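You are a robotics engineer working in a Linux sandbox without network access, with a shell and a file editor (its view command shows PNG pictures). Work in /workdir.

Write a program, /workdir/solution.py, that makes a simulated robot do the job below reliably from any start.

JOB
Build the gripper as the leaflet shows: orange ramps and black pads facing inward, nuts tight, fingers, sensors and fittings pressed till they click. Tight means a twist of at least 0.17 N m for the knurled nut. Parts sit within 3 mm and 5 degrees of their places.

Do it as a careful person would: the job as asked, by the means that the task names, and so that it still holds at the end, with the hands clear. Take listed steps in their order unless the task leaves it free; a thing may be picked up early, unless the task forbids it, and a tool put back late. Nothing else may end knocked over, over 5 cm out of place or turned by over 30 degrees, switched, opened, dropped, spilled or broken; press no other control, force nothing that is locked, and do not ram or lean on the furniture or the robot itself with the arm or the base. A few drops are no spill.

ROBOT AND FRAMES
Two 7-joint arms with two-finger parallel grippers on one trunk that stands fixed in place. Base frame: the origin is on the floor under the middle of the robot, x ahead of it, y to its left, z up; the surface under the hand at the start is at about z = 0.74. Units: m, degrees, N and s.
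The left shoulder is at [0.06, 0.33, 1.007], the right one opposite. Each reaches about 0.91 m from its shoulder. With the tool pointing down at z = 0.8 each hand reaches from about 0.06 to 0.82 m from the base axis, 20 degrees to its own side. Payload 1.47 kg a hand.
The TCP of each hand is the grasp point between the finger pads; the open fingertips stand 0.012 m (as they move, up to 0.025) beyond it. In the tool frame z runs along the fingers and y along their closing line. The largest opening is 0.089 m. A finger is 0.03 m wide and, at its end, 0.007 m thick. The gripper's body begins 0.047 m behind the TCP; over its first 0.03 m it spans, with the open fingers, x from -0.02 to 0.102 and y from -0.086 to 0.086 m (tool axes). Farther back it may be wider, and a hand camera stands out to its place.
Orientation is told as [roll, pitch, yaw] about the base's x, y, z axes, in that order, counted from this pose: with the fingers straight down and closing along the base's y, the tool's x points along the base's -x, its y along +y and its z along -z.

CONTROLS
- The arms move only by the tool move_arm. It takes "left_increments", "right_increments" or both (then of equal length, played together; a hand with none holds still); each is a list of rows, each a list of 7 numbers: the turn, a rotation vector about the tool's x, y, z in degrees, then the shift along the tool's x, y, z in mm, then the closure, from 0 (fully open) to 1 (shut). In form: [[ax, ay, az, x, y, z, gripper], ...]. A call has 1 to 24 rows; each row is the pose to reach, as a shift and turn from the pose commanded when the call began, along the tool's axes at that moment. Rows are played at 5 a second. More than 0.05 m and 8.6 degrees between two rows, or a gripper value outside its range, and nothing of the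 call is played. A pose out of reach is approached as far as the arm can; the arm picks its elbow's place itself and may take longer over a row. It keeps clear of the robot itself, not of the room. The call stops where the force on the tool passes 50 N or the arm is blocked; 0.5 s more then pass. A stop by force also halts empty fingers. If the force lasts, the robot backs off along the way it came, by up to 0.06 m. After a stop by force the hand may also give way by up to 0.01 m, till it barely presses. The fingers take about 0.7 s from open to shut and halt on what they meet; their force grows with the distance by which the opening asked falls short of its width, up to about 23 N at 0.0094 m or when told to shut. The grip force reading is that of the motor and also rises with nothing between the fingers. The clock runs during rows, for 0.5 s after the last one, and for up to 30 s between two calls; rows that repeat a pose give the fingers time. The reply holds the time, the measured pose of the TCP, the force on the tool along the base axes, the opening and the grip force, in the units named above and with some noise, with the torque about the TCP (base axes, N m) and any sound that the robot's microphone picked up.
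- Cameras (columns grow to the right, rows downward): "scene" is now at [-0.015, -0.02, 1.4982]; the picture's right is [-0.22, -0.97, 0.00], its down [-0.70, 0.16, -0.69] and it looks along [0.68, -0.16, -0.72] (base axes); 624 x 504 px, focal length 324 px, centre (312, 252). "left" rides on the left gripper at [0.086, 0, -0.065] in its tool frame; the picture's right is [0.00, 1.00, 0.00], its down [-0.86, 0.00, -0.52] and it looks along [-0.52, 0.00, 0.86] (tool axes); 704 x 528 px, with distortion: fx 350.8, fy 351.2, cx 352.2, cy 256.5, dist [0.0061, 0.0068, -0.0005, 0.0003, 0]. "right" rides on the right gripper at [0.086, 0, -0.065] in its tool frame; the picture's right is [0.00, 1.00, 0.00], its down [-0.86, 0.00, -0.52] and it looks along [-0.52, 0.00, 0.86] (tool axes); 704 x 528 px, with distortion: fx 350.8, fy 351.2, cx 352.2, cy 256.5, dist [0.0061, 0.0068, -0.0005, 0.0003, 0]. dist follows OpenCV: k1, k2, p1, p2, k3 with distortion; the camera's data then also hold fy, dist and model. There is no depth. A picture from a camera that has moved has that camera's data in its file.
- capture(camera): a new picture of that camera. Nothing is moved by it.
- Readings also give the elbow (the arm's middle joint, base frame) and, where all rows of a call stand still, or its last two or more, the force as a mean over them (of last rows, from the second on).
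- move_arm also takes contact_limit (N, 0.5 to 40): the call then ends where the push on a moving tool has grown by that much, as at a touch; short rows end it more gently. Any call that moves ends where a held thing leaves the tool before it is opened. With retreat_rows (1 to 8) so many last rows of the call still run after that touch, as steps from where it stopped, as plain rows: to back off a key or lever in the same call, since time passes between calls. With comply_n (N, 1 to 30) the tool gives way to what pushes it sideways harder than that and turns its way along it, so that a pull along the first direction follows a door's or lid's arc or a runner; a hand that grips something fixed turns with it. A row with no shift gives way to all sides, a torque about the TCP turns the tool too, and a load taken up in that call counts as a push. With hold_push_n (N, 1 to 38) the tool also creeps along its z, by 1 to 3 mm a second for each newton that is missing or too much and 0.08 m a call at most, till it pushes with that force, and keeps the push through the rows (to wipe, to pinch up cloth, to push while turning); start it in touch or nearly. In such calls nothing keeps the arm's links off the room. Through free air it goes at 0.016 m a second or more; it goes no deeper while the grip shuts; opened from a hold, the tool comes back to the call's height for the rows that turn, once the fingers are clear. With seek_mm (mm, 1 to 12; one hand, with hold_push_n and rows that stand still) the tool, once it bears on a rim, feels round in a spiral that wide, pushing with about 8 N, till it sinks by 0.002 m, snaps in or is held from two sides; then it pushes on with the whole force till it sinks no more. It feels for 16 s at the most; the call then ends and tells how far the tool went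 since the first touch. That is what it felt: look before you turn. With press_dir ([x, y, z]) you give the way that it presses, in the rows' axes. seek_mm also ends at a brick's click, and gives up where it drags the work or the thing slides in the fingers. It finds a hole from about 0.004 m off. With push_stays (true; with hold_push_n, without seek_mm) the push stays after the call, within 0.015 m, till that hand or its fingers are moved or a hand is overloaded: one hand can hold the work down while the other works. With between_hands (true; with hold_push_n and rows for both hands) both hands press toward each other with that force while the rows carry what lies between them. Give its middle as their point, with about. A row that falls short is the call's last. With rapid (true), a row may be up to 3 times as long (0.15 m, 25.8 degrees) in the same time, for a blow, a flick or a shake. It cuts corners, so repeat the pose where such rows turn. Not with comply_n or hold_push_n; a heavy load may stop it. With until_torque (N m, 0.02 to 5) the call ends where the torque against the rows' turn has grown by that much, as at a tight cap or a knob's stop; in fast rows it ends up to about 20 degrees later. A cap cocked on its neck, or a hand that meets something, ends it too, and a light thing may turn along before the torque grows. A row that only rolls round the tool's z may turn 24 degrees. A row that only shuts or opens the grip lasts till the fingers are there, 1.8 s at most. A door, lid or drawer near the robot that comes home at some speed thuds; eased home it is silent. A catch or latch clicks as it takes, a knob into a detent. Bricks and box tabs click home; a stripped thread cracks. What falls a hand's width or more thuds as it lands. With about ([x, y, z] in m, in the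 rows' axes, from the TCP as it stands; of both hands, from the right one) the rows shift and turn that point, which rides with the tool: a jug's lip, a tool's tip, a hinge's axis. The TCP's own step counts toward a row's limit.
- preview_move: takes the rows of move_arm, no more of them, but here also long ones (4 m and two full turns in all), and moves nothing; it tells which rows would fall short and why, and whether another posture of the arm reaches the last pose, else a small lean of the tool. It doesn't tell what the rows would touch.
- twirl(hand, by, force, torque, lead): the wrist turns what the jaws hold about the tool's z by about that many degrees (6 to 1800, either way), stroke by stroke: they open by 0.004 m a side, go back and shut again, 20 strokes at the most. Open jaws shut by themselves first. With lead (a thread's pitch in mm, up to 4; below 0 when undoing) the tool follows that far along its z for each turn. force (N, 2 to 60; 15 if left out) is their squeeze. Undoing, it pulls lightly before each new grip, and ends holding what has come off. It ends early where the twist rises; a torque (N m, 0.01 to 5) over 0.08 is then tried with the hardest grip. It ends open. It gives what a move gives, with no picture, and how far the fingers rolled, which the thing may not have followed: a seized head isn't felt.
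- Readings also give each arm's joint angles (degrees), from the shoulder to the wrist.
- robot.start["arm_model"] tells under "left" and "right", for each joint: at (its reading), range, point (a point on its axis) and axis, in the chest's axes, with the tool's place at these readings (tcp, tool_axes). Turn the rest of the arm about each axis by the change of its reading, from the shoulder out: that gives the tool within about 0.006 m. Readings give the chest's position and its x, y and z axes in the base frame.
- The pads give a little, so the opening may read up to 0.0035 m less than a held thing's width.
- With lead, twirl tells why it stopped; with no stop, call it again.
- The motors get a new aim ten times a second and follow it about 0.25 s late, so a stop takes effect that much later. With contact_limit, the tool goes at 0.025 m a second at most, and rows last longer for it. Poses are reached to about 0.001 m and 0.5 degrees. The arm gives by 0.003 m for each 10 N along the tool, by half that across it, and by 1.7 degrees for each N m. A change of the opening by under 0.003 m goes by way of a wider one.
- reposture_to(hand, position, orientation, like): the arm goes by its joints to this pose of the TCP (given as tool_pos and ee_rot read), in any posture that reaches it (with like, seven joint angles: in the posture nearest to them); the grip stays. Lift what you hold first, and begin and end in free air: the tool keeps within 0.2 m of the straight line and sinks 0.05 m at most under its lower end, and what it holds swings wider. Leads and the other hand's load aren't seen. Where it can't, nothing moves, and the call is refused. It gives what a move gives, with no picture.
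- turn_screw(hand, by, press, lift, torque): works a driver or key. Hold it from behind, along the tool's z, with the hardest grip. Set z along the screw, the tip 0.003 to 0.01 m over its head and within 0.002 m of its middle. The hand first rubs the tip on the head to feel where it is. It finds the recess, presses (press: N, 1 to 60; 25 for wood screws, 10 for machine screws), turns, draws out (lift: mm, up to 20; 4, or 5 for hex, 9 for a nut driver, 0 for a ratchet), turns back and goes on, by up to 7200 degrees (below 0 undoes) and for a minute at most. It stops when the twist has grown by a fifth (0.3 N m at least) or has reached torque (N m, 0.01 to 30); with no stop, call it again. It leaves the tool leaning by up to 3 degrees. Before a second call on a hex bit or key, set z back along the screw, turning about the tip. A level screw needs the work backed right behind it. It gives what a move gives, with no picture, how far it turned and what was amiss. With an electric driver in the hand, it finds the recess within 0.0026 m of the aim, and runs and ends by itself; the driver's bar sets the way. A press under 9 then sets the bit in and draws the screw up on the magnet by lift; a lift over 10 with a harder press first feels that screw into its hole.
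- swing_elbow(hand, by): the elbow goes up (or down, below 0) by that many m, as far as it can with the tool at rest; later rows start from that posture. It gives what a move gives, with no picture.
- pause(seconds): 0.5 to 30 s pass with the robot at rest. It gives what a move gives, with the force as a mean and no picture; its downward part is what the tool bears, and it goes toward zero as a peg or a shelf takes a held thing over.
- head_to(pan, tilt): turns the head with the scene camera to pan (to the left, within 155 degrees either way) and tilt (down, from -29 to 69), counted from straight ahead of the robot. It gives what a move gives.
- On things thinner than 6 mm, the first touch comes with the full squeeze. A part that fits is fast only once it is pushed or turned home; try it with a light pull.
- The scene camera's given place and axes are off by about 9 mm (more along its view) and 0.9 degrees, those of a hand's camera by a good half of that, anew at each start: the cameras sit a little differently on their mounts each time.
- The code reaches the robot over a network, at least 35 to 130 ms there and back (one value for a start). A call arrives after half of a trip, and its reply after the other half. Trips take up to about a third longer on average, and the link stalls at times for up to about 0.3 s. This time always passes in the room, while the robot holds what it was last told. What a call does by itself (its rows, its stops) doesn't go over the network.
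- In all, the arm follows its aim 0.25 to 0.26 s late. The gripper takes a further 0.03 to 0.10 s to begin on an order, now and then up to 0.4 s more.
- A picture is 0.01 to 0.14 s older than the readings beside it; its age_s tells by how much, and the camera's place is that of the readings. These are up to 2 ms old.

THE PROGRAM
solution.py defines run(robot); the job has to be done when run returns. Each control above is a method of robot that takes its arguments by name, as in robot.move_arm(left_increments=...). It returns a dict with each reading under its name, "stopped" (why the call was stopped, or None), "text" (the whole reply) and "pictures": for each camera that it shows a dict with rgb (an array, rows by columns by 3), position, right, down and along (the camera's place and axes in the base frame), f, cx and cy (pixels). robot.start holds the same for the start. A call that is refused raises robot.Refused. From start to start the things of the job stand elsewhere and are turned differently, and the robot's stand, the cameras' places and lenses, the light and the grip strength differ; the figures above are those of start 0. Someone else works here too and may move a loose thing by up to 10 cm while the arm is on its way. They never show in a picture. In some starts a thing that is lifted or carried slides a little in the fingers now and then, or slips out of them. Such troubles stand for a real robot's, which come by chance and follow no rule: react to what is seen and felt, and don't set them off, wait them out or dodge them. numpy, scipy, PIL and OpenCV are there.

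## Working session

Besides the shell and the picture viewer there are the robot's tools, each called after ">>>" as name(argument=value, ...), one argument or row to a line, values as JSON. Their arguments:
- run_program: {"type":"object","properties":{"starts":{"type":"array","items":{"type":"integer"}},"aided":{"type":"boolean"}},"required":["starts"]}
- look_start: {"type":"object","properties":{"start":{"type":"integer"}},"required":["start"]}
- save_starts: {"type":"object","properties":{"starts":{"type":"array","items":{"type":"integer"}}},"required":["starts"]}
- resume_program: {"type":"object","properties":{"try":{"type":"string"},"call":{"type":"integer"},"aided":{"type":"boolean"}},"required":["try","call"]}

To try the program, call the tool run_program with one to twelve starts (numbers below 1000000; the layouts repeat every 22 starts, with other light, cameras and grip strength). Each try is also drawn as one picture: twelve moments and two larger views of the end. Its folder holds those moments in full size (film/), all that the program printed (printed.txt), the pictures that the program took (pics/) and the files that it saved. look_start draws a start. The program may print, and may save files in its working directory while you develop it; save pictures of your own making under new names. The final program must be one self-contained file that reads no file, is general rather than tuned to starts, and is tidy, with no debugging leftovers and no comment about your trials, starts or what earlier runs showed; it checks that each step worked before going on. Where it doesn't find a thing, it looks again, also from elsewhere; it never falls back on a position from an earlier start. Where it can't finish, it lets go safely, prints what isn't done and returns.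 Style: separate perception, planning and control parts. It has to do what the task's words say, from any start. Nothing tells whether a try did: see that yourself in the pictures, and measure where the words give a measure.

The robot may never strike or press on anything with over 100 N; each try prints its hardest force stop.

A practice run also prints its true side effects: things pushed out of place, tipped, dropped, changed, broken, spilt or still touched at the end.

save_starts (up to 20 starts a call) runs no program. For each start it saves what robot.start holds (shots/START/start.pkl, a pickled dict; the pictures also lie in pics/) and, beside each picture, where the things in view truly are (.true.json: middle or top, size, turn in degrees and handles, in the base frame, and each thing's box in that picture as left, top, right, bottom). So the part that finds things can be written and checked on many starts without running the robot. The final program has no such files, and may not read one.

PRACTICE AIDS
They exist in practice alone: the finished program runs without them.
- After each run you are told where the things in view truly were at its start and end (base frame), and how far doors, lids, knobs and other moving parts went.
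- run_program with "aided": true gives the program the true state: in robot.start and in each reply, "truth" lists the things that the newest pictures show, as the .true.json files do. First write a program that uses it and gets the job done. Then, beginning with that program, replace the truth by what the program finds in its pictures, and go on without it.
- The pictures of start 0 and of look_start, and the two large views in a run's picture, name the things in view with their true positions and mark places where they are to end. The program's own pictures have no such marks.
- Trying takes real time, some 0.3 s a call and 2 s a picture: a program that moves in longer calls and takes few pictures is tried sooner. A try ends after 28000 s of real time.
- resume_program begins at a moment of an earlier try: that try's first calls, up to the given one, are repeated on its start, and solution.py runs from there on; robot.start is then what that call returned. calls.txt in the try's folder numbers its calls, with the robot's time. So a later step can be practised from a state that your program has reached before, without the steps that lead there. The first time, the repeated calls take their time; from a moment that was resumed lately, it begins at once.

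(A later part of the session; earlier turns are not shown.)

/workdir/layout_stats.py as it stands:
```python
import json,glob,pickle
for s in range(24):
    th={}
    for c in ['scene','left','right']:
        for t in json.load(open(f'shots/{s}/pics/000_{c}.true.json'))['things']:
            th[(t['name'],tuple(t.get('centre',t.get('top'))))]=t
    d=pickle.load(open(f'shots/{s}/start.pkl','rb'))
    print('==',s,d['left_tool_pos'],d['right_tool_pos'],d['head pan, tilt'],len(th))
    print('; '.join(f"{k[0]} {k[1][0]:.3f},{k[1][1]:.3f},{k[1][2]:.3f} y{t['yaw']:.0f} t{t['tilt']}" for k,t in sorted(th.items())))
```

View /workdir/runs/004_start1/film.png

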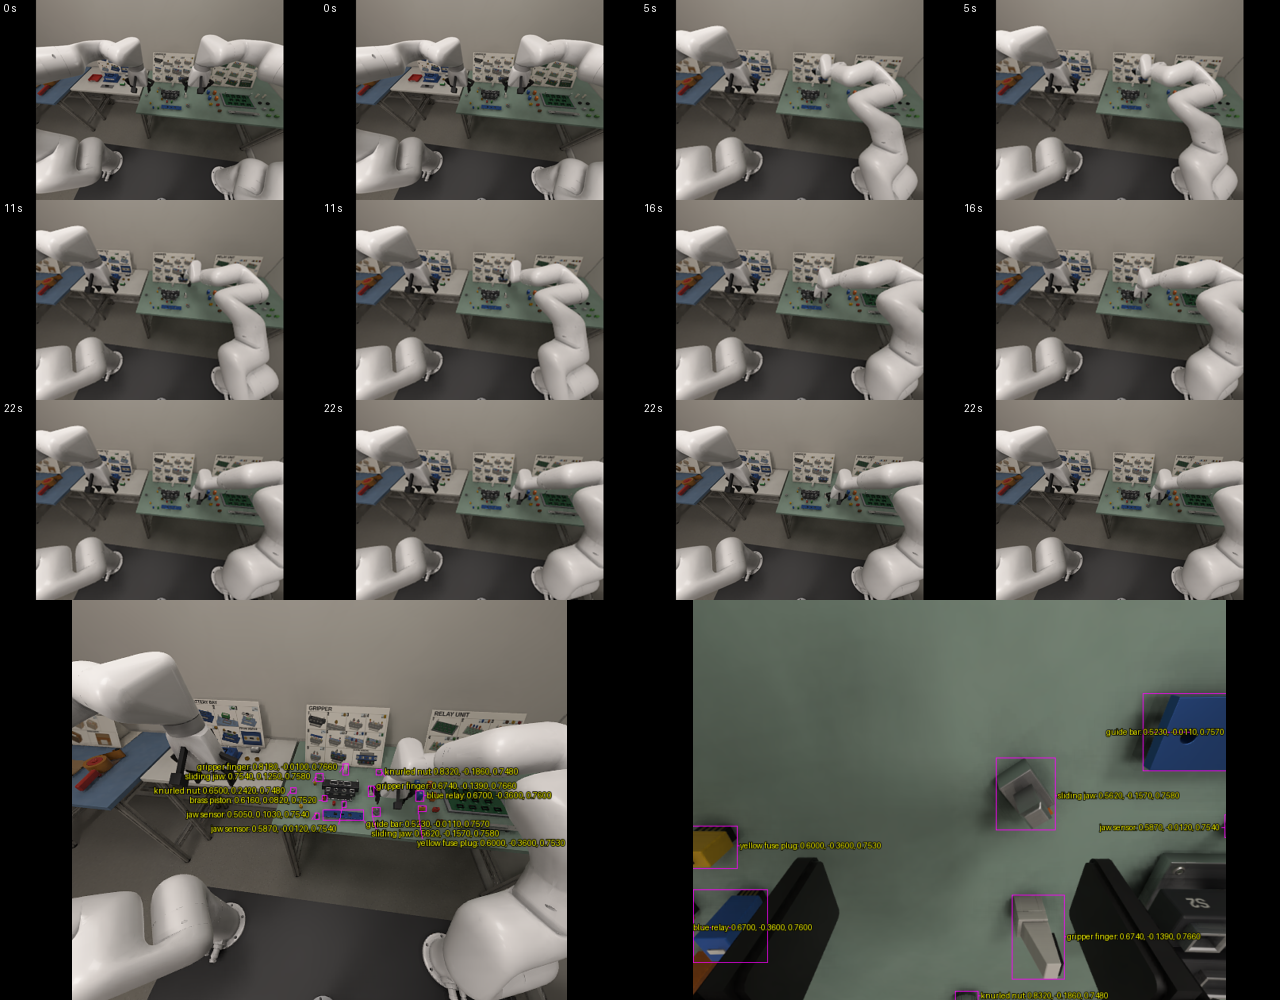

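```bash
cd /workdir; mkdir -p v; cat > dev/up.py <<'E'
import sys,cv2
def up(f,out,s=2,box=None,flip=True):
    im=cv2.imread(f)
    if box: im=im[box[1]:box[3],box[0]:box[2]]
    if flip: im=im[::-1,::-1]
    im=cv2.resize(im,None,fx=s,fy=s,interpolation=cv2.INTER_CUBIC)
    cv2.imwrite(out,im)
if __name__=='__main__':
    a=sys.argv
    up(a[1],a[2],float(a[3]) if len(a)>3 else 2,[int(x) for x in a[4:8]] if len(a)>4 else None)
E
for n in 003 006 008 010 012 015; do python3 dev/up.py runs/004_start1/pics/${n}_right.png v/l$n.png 2; done
```

```text
(no output)
```

View /workdir/v/l006.png

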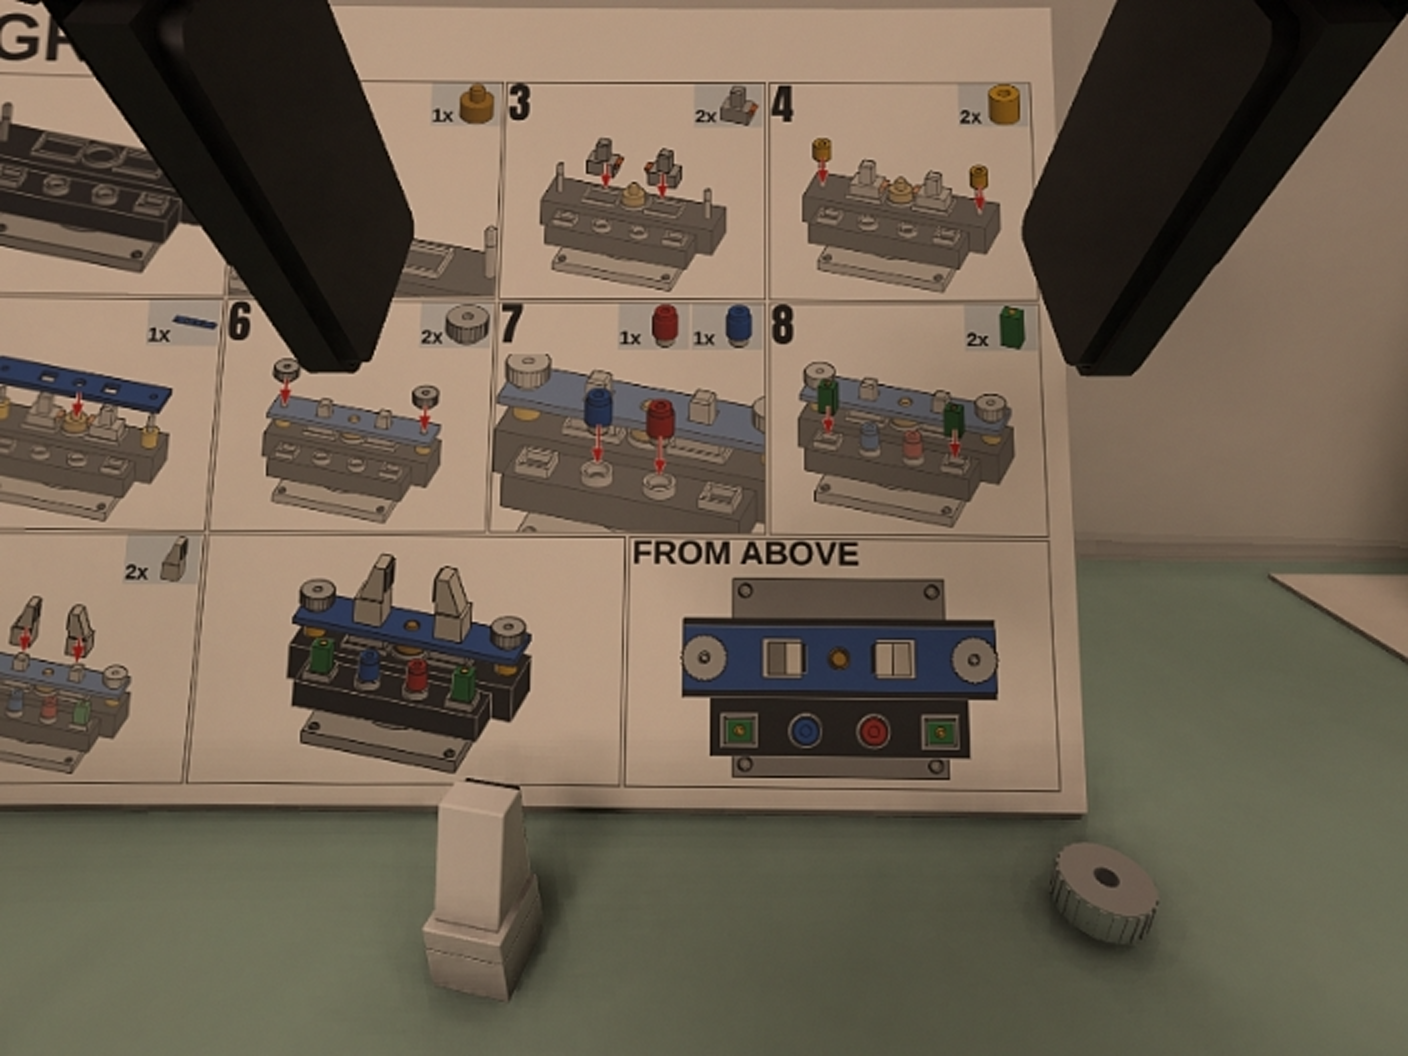

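View /workdir/v/l010.png

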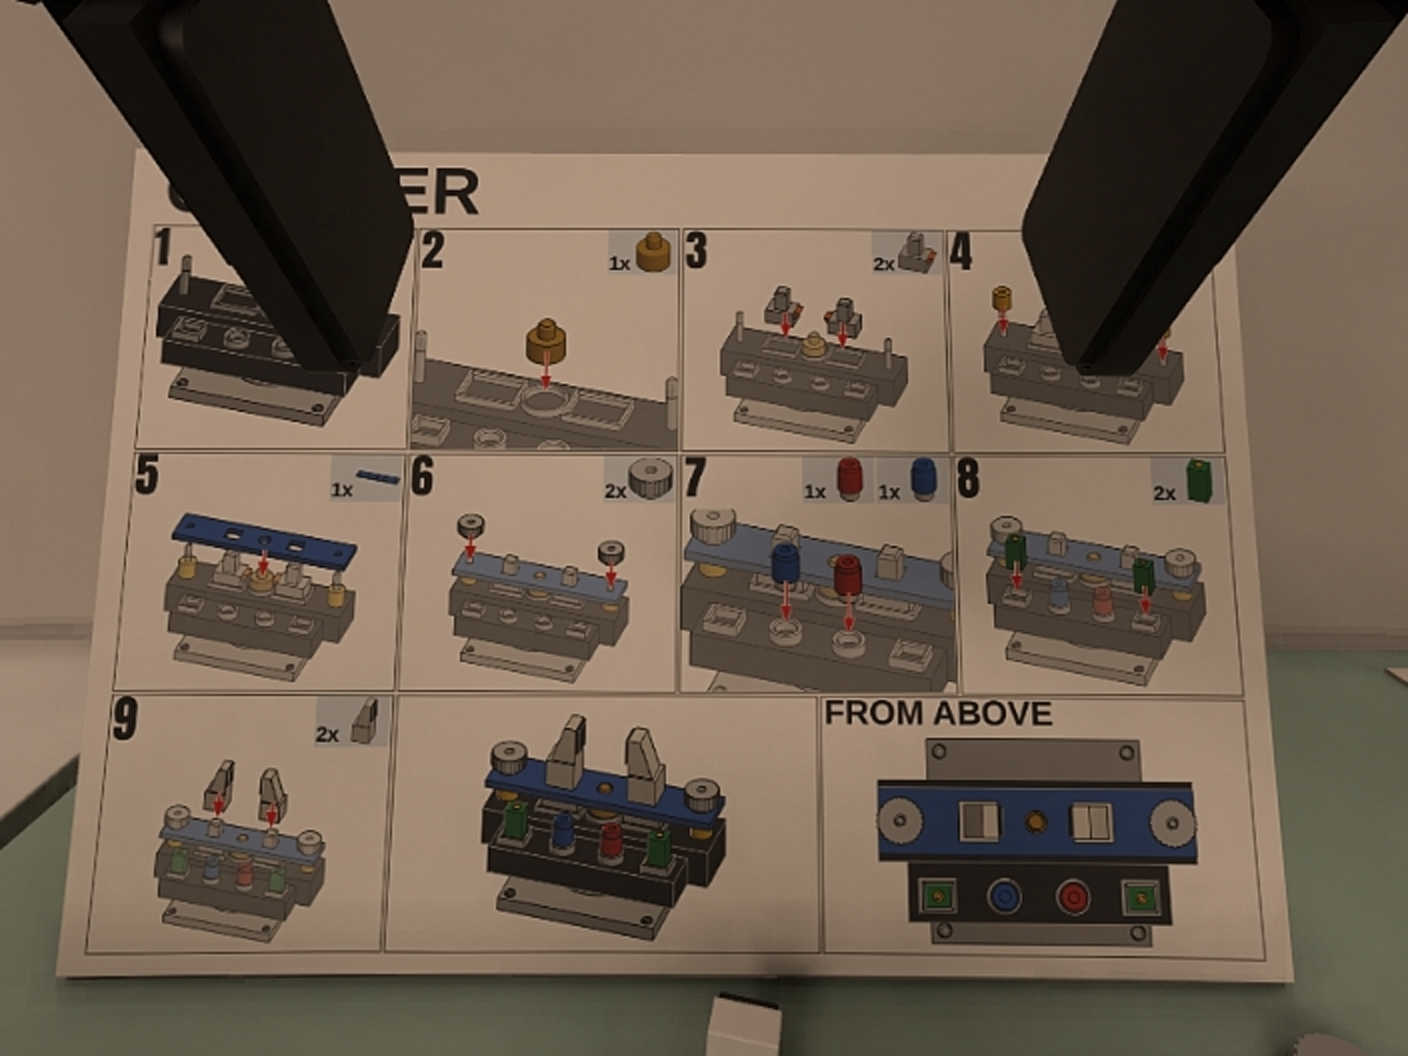

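View /workdir/v/l012.png

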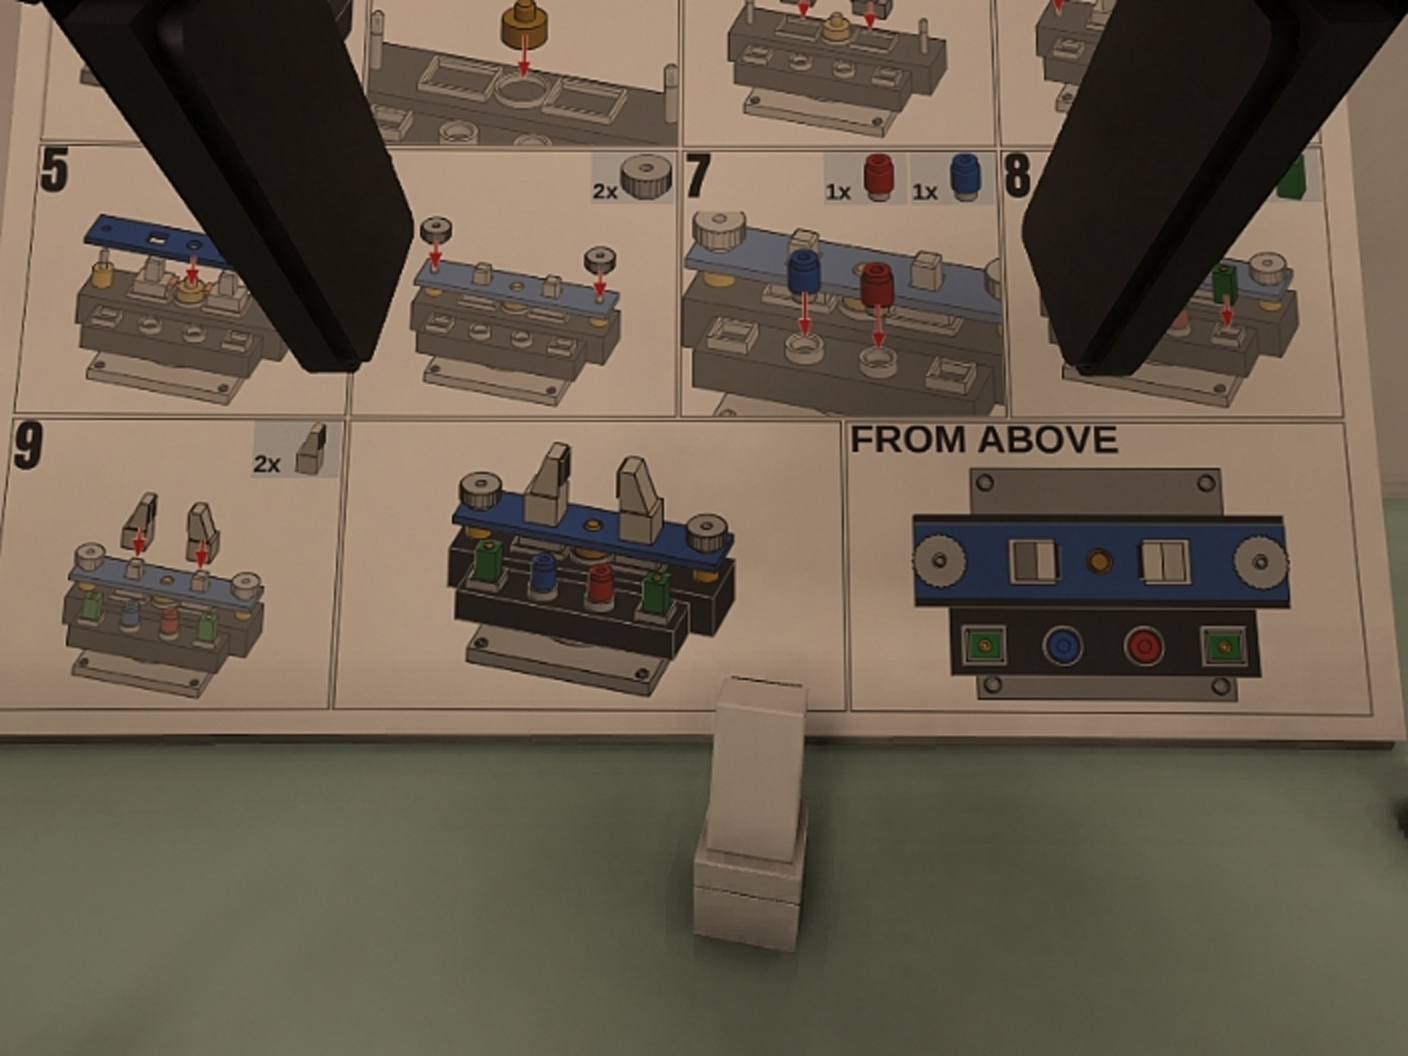

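```bash
cd /workdir; for n in 017 019 022 024 026 029; do python3 dev/up.py runs/004_start1/pics/${n}_right.png v/l$n.png 2; done
```

```text
(no output)
```

View /workdir/v/l017.png

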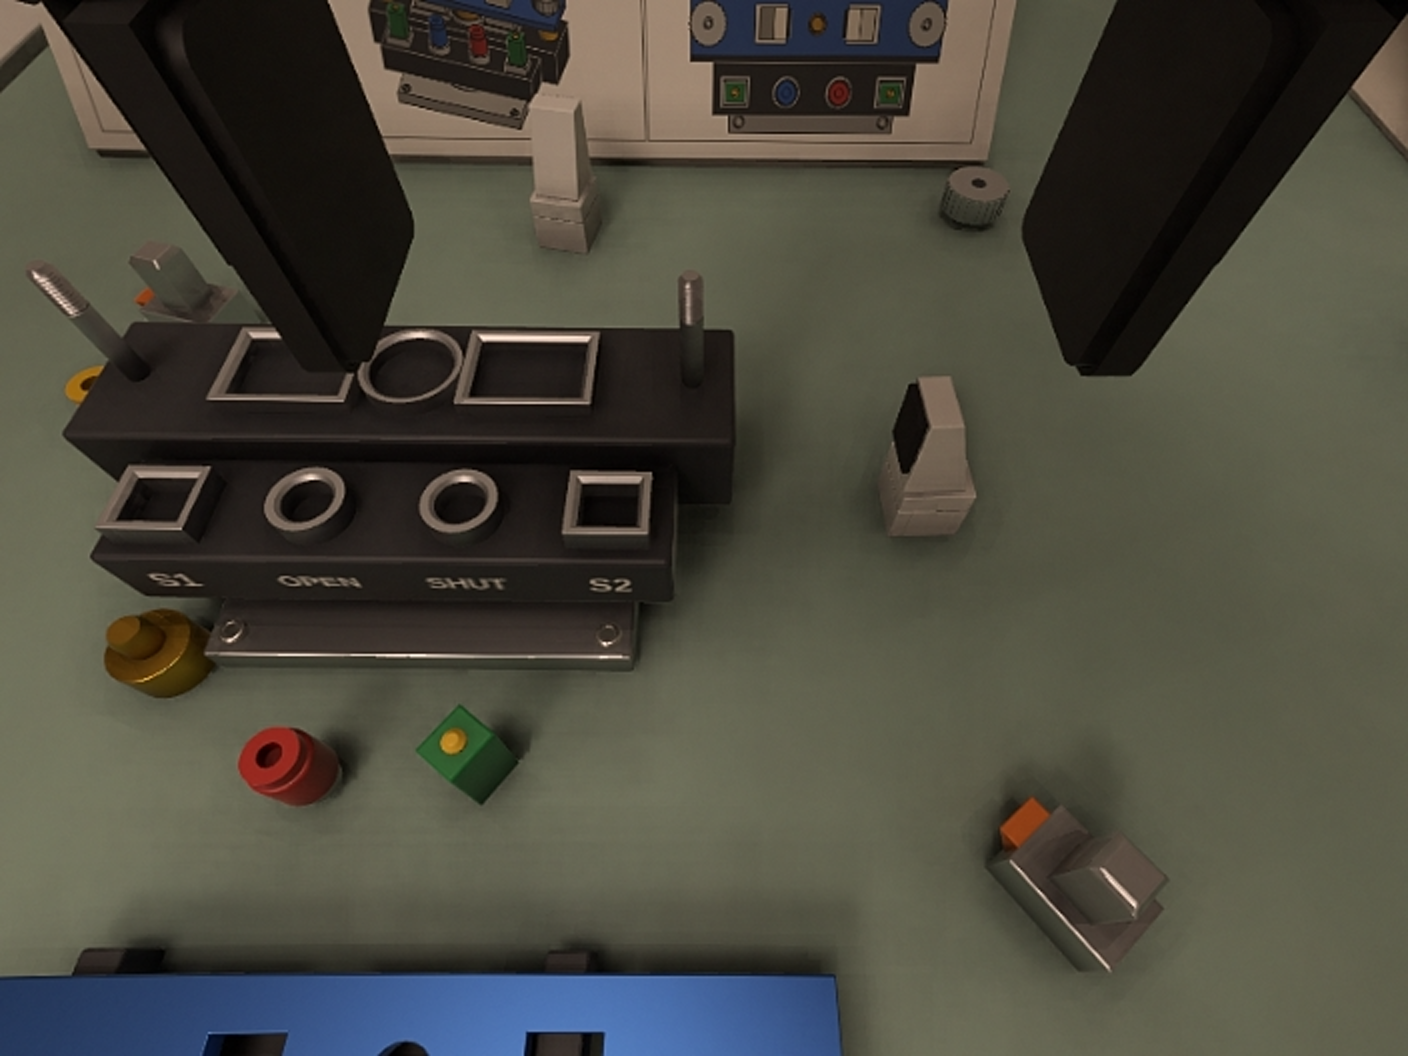

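View /workdir/v/l019.png

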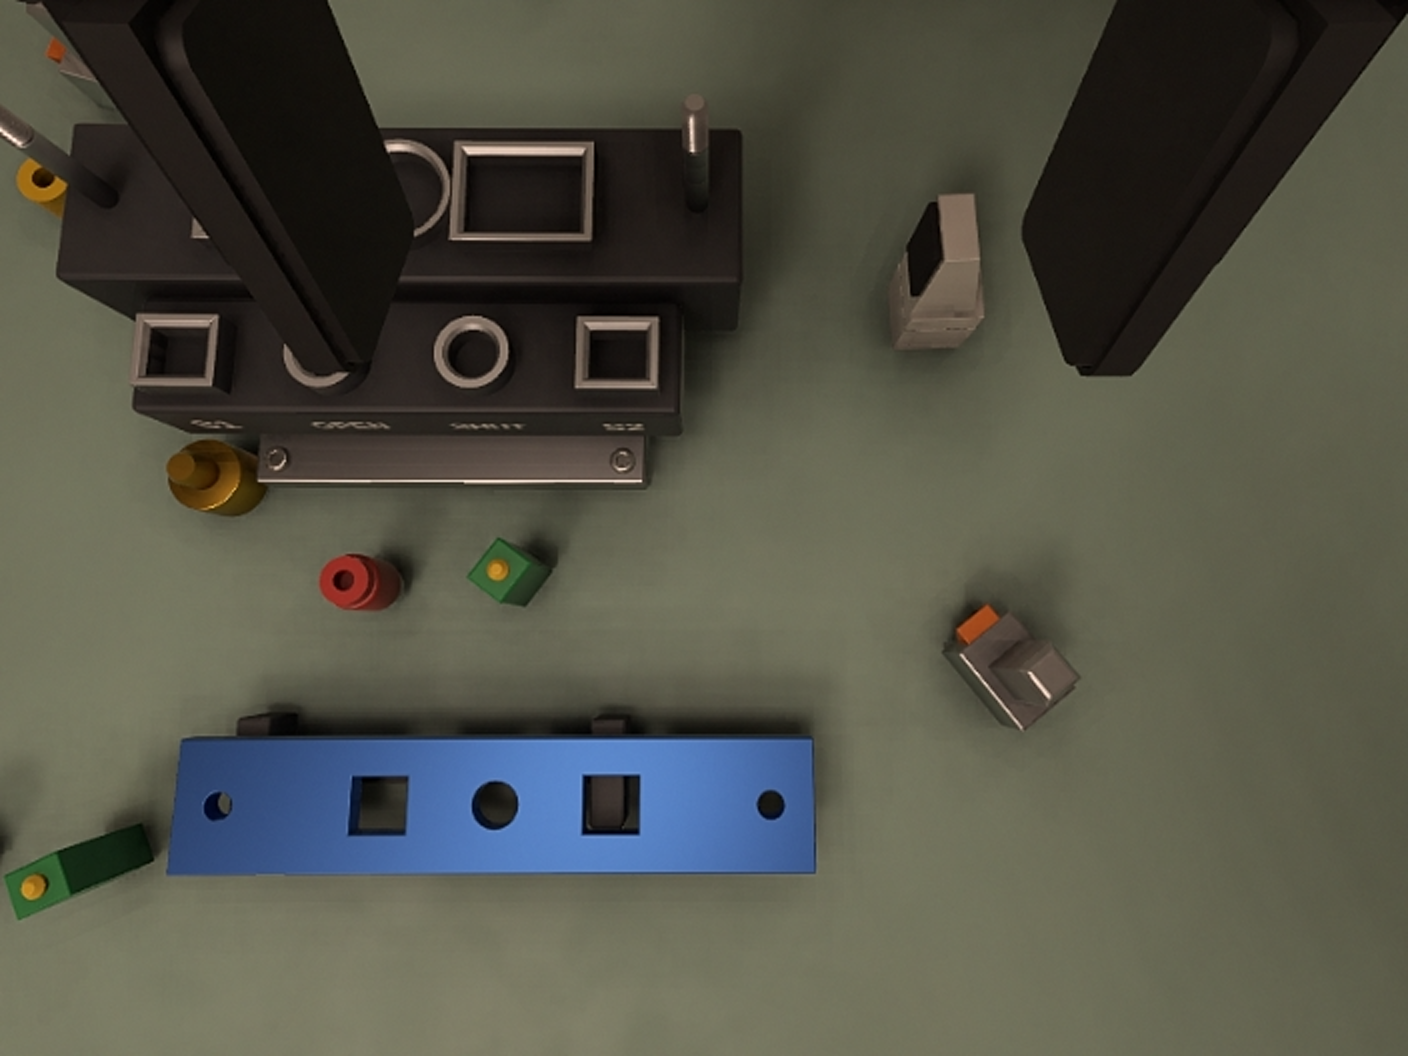

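View /workdir/v/l024.png

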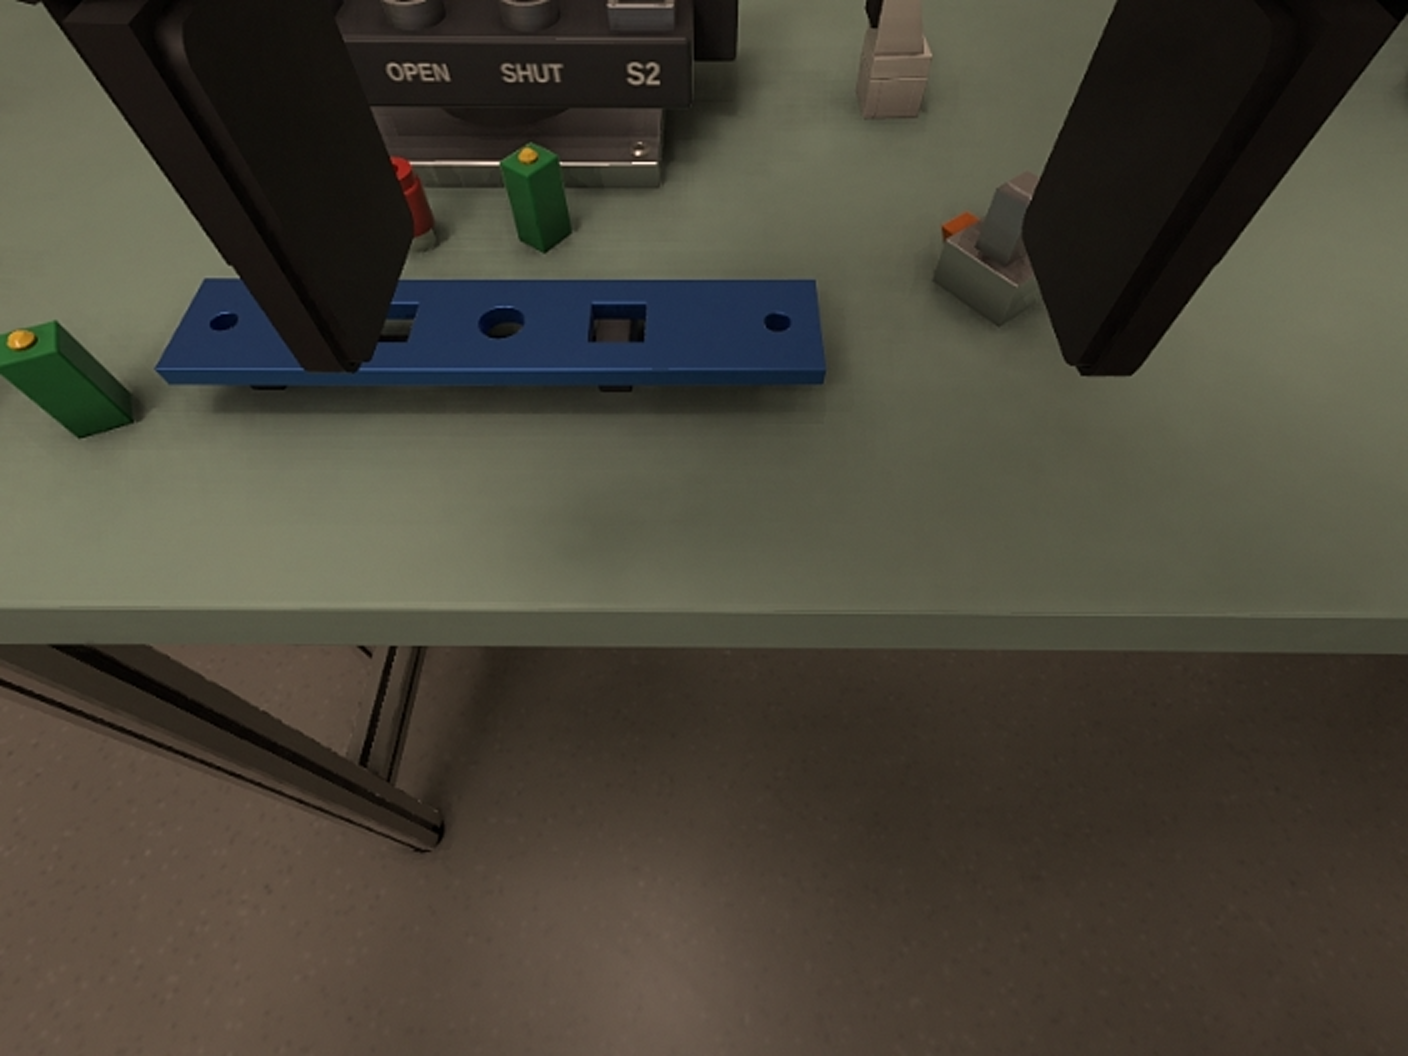

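View /workdir/v/l026.png

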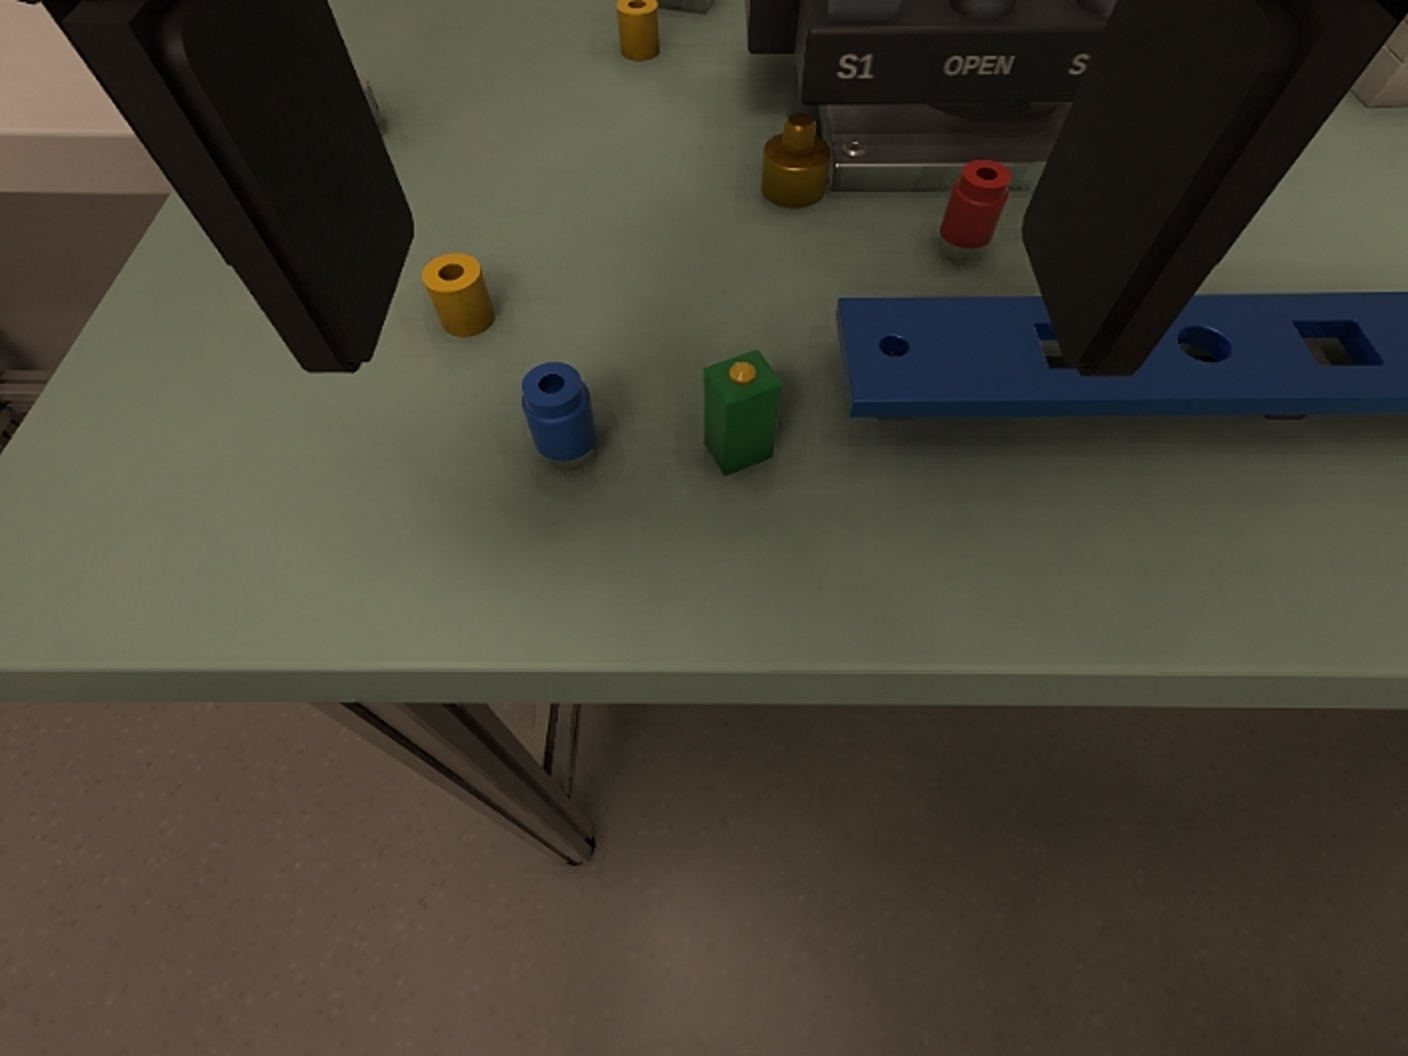

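```bash
cd /workdir; python3 layout_stats.py | cut -c1-900 | tail -18 | sed 's/ t0//g; s/,0\.7[0-9]* / /g'; python3 - <<'E'
import cv2,numpy as np
for g in range(2):
    ims=[]
    for s in range(g*12,g*12+12):
        im=cv2.imread(f'shots/{s}/pics/000_right.png')[::-1,::-1]
        im=np.ascontiguousarray(im[60:460,0:520]); cv2.putText(im,str(s),(5,390),0,1,(0,255,255),2)
        ims.append(im)
    cv2.imwrite(f'v/all{g}.png',np.vstack([np.hstack(ims[i:i+3]) for i in range(0,12,3)]))
E
```

```text
== 15 [0.3817, 0.0873, 1.0579] [0.4079, -0.2188, 1.0967] [-16.1, 52.3] 15
blue air fitting 0.535,0.129 y-177; brass piston 0.636,0.038 y-104; gripper finger 0.557,0.030 y-59; gripper finger 0.627,-0.396 y180; guide bar 0.484,-0.080 y-88; jaw sensor 0.429,-0.132 y-78; jaw sensor 0.482,-0.241 y123; knurled nut 0.490,0.115 y-105; knurled nut 0.708,-0.391 y-169; red air fitting 0.663,-0.288 y-125; sliding jaw 0.542,-0.058 y-1; sliding jaw 0.756,-0.136 y-176; spacer bush 0.616,-0.243 y96; spacer bush 0.694,-0.148 y161; yellow fuse plug 0.550,-0.460 y-90
== 16 [0.373, 0.1192, 1.1009] [0.4159, -0.2029, 1.0499] [-10.9, 49.9] 16
blue air fitting 0.843,0.115 y62; blue relay 0.620,-0.460 y-90; brass piston 0.653,0.034 y-22; gripper finger 0.550,-0.031 y-140; gripper finger 0.742,-0.204 y-107; guide bar 0.454,-0.071 y-92 t30; jaw sensor 0.653,0.081 y107; jaw sensor 0.772,-0.257 y66; knurled nut 0.523,-0.409 y-65; knurled nut 0.703,0.156 y161; red air fitting 0.615,-0.217 y119; sliding jaw 0.473,0.060 y179; sliding jaw 0.600,0.095 y175; spacer bush 0.707,0.083 y52; spacer bush 0.709,0.016 y8; yellow fuse plug 0.550,-0.460 y-90
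== 17 [0.3954, 0.2402, 1.0578] [0.3983, -0.5444, 1.1227] [0.1, 44.1] 16
blue air fitting 0.646,0.164 y63; brass piston 0.593,0.236 y-42; brown fuse plug 0.535,-0.420 y-90; gripper finger 0.512,0.240 y-112; gripper finger 0.809,0.012 y110; guide bar 0.526,-0.072 y-67 t33; jaw sensor 0.687,0.155 y-33; jaw sensor 0.719,0.098 y-131; knurled nut 0.759,-0.037 y136; knurled nut 0.803,0.205 y72; red air fitting 0.715,-0.321 y-100; retaining bar 0.535,-0.610 y-90; sliding jaw 0.731,0.185 y-85; sliding jaw 0.776,-0.167 y-23; spacer bush 0.623,-0.108 y38; spacer bush 0.661,-0.152 y-139
== 18 [0.3905, 0.2485, 1.0641] [0.3762, -0.5758, 1.0632] [5.6, 51.5] 16
blue air fitting 0.573,0.249 y143; brass piston 0.611,0.109 y-170; brown fuse plug 0.485,-0.420 y-90; gripper finger 0.493,0.172 y-128; gripper finger 0.565,-0.189 y174; guide bar 0.480,0.001 y-97; jaw sensor 0.476,-0.190 y-116; jaw sensor 0.622,-0.086 y-11; knurled nut 0.594,0.181 y159; knurled nut 0.714,0.070 y164; red air fitting 0.724,-0.109 y-118; retaining bar 0.485,-0.610 y-90; sliding jaw 0.573,-0.098 y24; sliding jaw 0.742,0.169 y-104; spacer bush 0.604,-0.248 y45; spacer bush 0.716,-0.038 y-32
== 19 [0.4128, 0.2097, 1.0483] [0.373, -0.1198, 1.084] [-4.3, 51.0] 13
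blue air fitting 0.538,0.177 y-118; brass piston 0.747,0.180 y-125; gripper finger 0.696,0.220 y-174; gripper finger 0.773,-0.009 y156; guide bar 0.478,-0.054 y-86; jaw sensor 0.613,-0.259 y66; jaw sensor 0.679,0.071 y-68; knurled nut 0.465,0.174 y144; knurled nut 0.597,-0.201 y-50; red air fitting 0.696,-0.172 y-152; sliding jaw 0.637,0.087 y57; sliding jaw 0.767,-0.210 y62; spacer bush 0.591,0.150 y-135
== 20 [0.4092, 0.2164, 1.096] [0.3629, -0.1472, 1.1095] [-4.2, 49.9] 14
blue air fitting 0.781,-0.071 y17; brass piston 0.661,0.232 y-36; gripper finger 0.570,-0.091 y-156; gripper finger 0.589,0.168 y72; guide bar 0.487,0.053 y-93 t6; jaw sensor 0.515,-0.159 y11; jaw sensor 0.699,-0.084 y-142; knurled nut 0.542,0.120 y-79; knurled nut 0.584,-0.138 y-145; red air fitting 0.679,0.096 y34; sliding jaw 0.614,-0.292 y75; sliding jaw 0.723,0.222 y-171; spacer bush 0.476,-0.066 y-1; spacer bush 0.562,-0.209 y6
== 21 [0.4153, 0.2044, 1.0887] [0.4483, -0.1146, 1.0192] [1.4, 50.2] 16
blue air fitting 0.503,0.221 y-24; blue relay 0.620,-0.410 y-90; brass piston 0.629,0.065 y-173; gripper finger 0.454,0.054 y100; gripper finger 0.693,-0.127 y-95; guide bar 0.478,-0.066 y-88; jaw sensor 0.561,-0.280 y107; jaw sensor 0.674,0.079 y-127; knurled nut 0.655,-0.260 y56; knurled nut 0.739,0.145 y71; red air fitting 0.769,0.026 y40; sliding jaw 0.536,-0.088 y-24; sliding jaw 0.682,0.161 y-89; spacer bush 0.533,0.165 y7; spacer bush 0.735,-0.112 y136; yellow fuse plug 0.550,-0.410 y-90
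== 22 [0.4072, 0.2202, 1.0645] [0.412, -0.2108, 1.0675] [-11.5, 51.8] 16
blue air fitting 0.625,0.137 y-151; brass piston 0.548,0.049 y-148; brown fuse plug 0.485,-0.520 y-90; gripper finger 0.523,-0.166 y53; gripper finger 0.775,0.018 y63; guide bar 0.453,-0.074 y-90 t28; jaw sensor 0.593,-0.170 y-107 t4; jaw sensor 0.782,-0.080 y-82; knurled nut 0.552,-0.084 y143; knurled nut 0.741,-0.230 y-28; red air fitting 0.752,-0.156 y-125; sliding jaw 0.486,0.115 y-133; sliding jaw 0.601,-0.232 y130; spacer bush 0.603,0.025 y13; spacer bush 0.704,-0.382 y-87; yellow fuse plug 0.550,-0.460 y-90
== 23 [0.3856, 0.2563, 1.1157] [0.3621, -0.1492, 1.1192] [-0.8, 48.4] 14
blue air fitting 0.504,0.147 y-148; brass piston 0.616,0.082 y30; gripper finger 0.674,-0.139 y-87; gripper finger 0.818,-0.010 y168; guide bar 0.523,-0.011 y-90; jaw sensor 0.504,0.103 y-64; jaw sensor 0.587,-0.012 y-36; knurled nut 0.650,0.242 y-133; knurled nut 0.832,-0.186 y-30; red air fitting 0.584,0.032 y-178; sliding jaw 0.562,-0.156 y-142; sliding jaw 0.754,0.126 y-105; spacer bush 0.554,0.182 y-11; spacer bush 0.710,0.139 y-170
```

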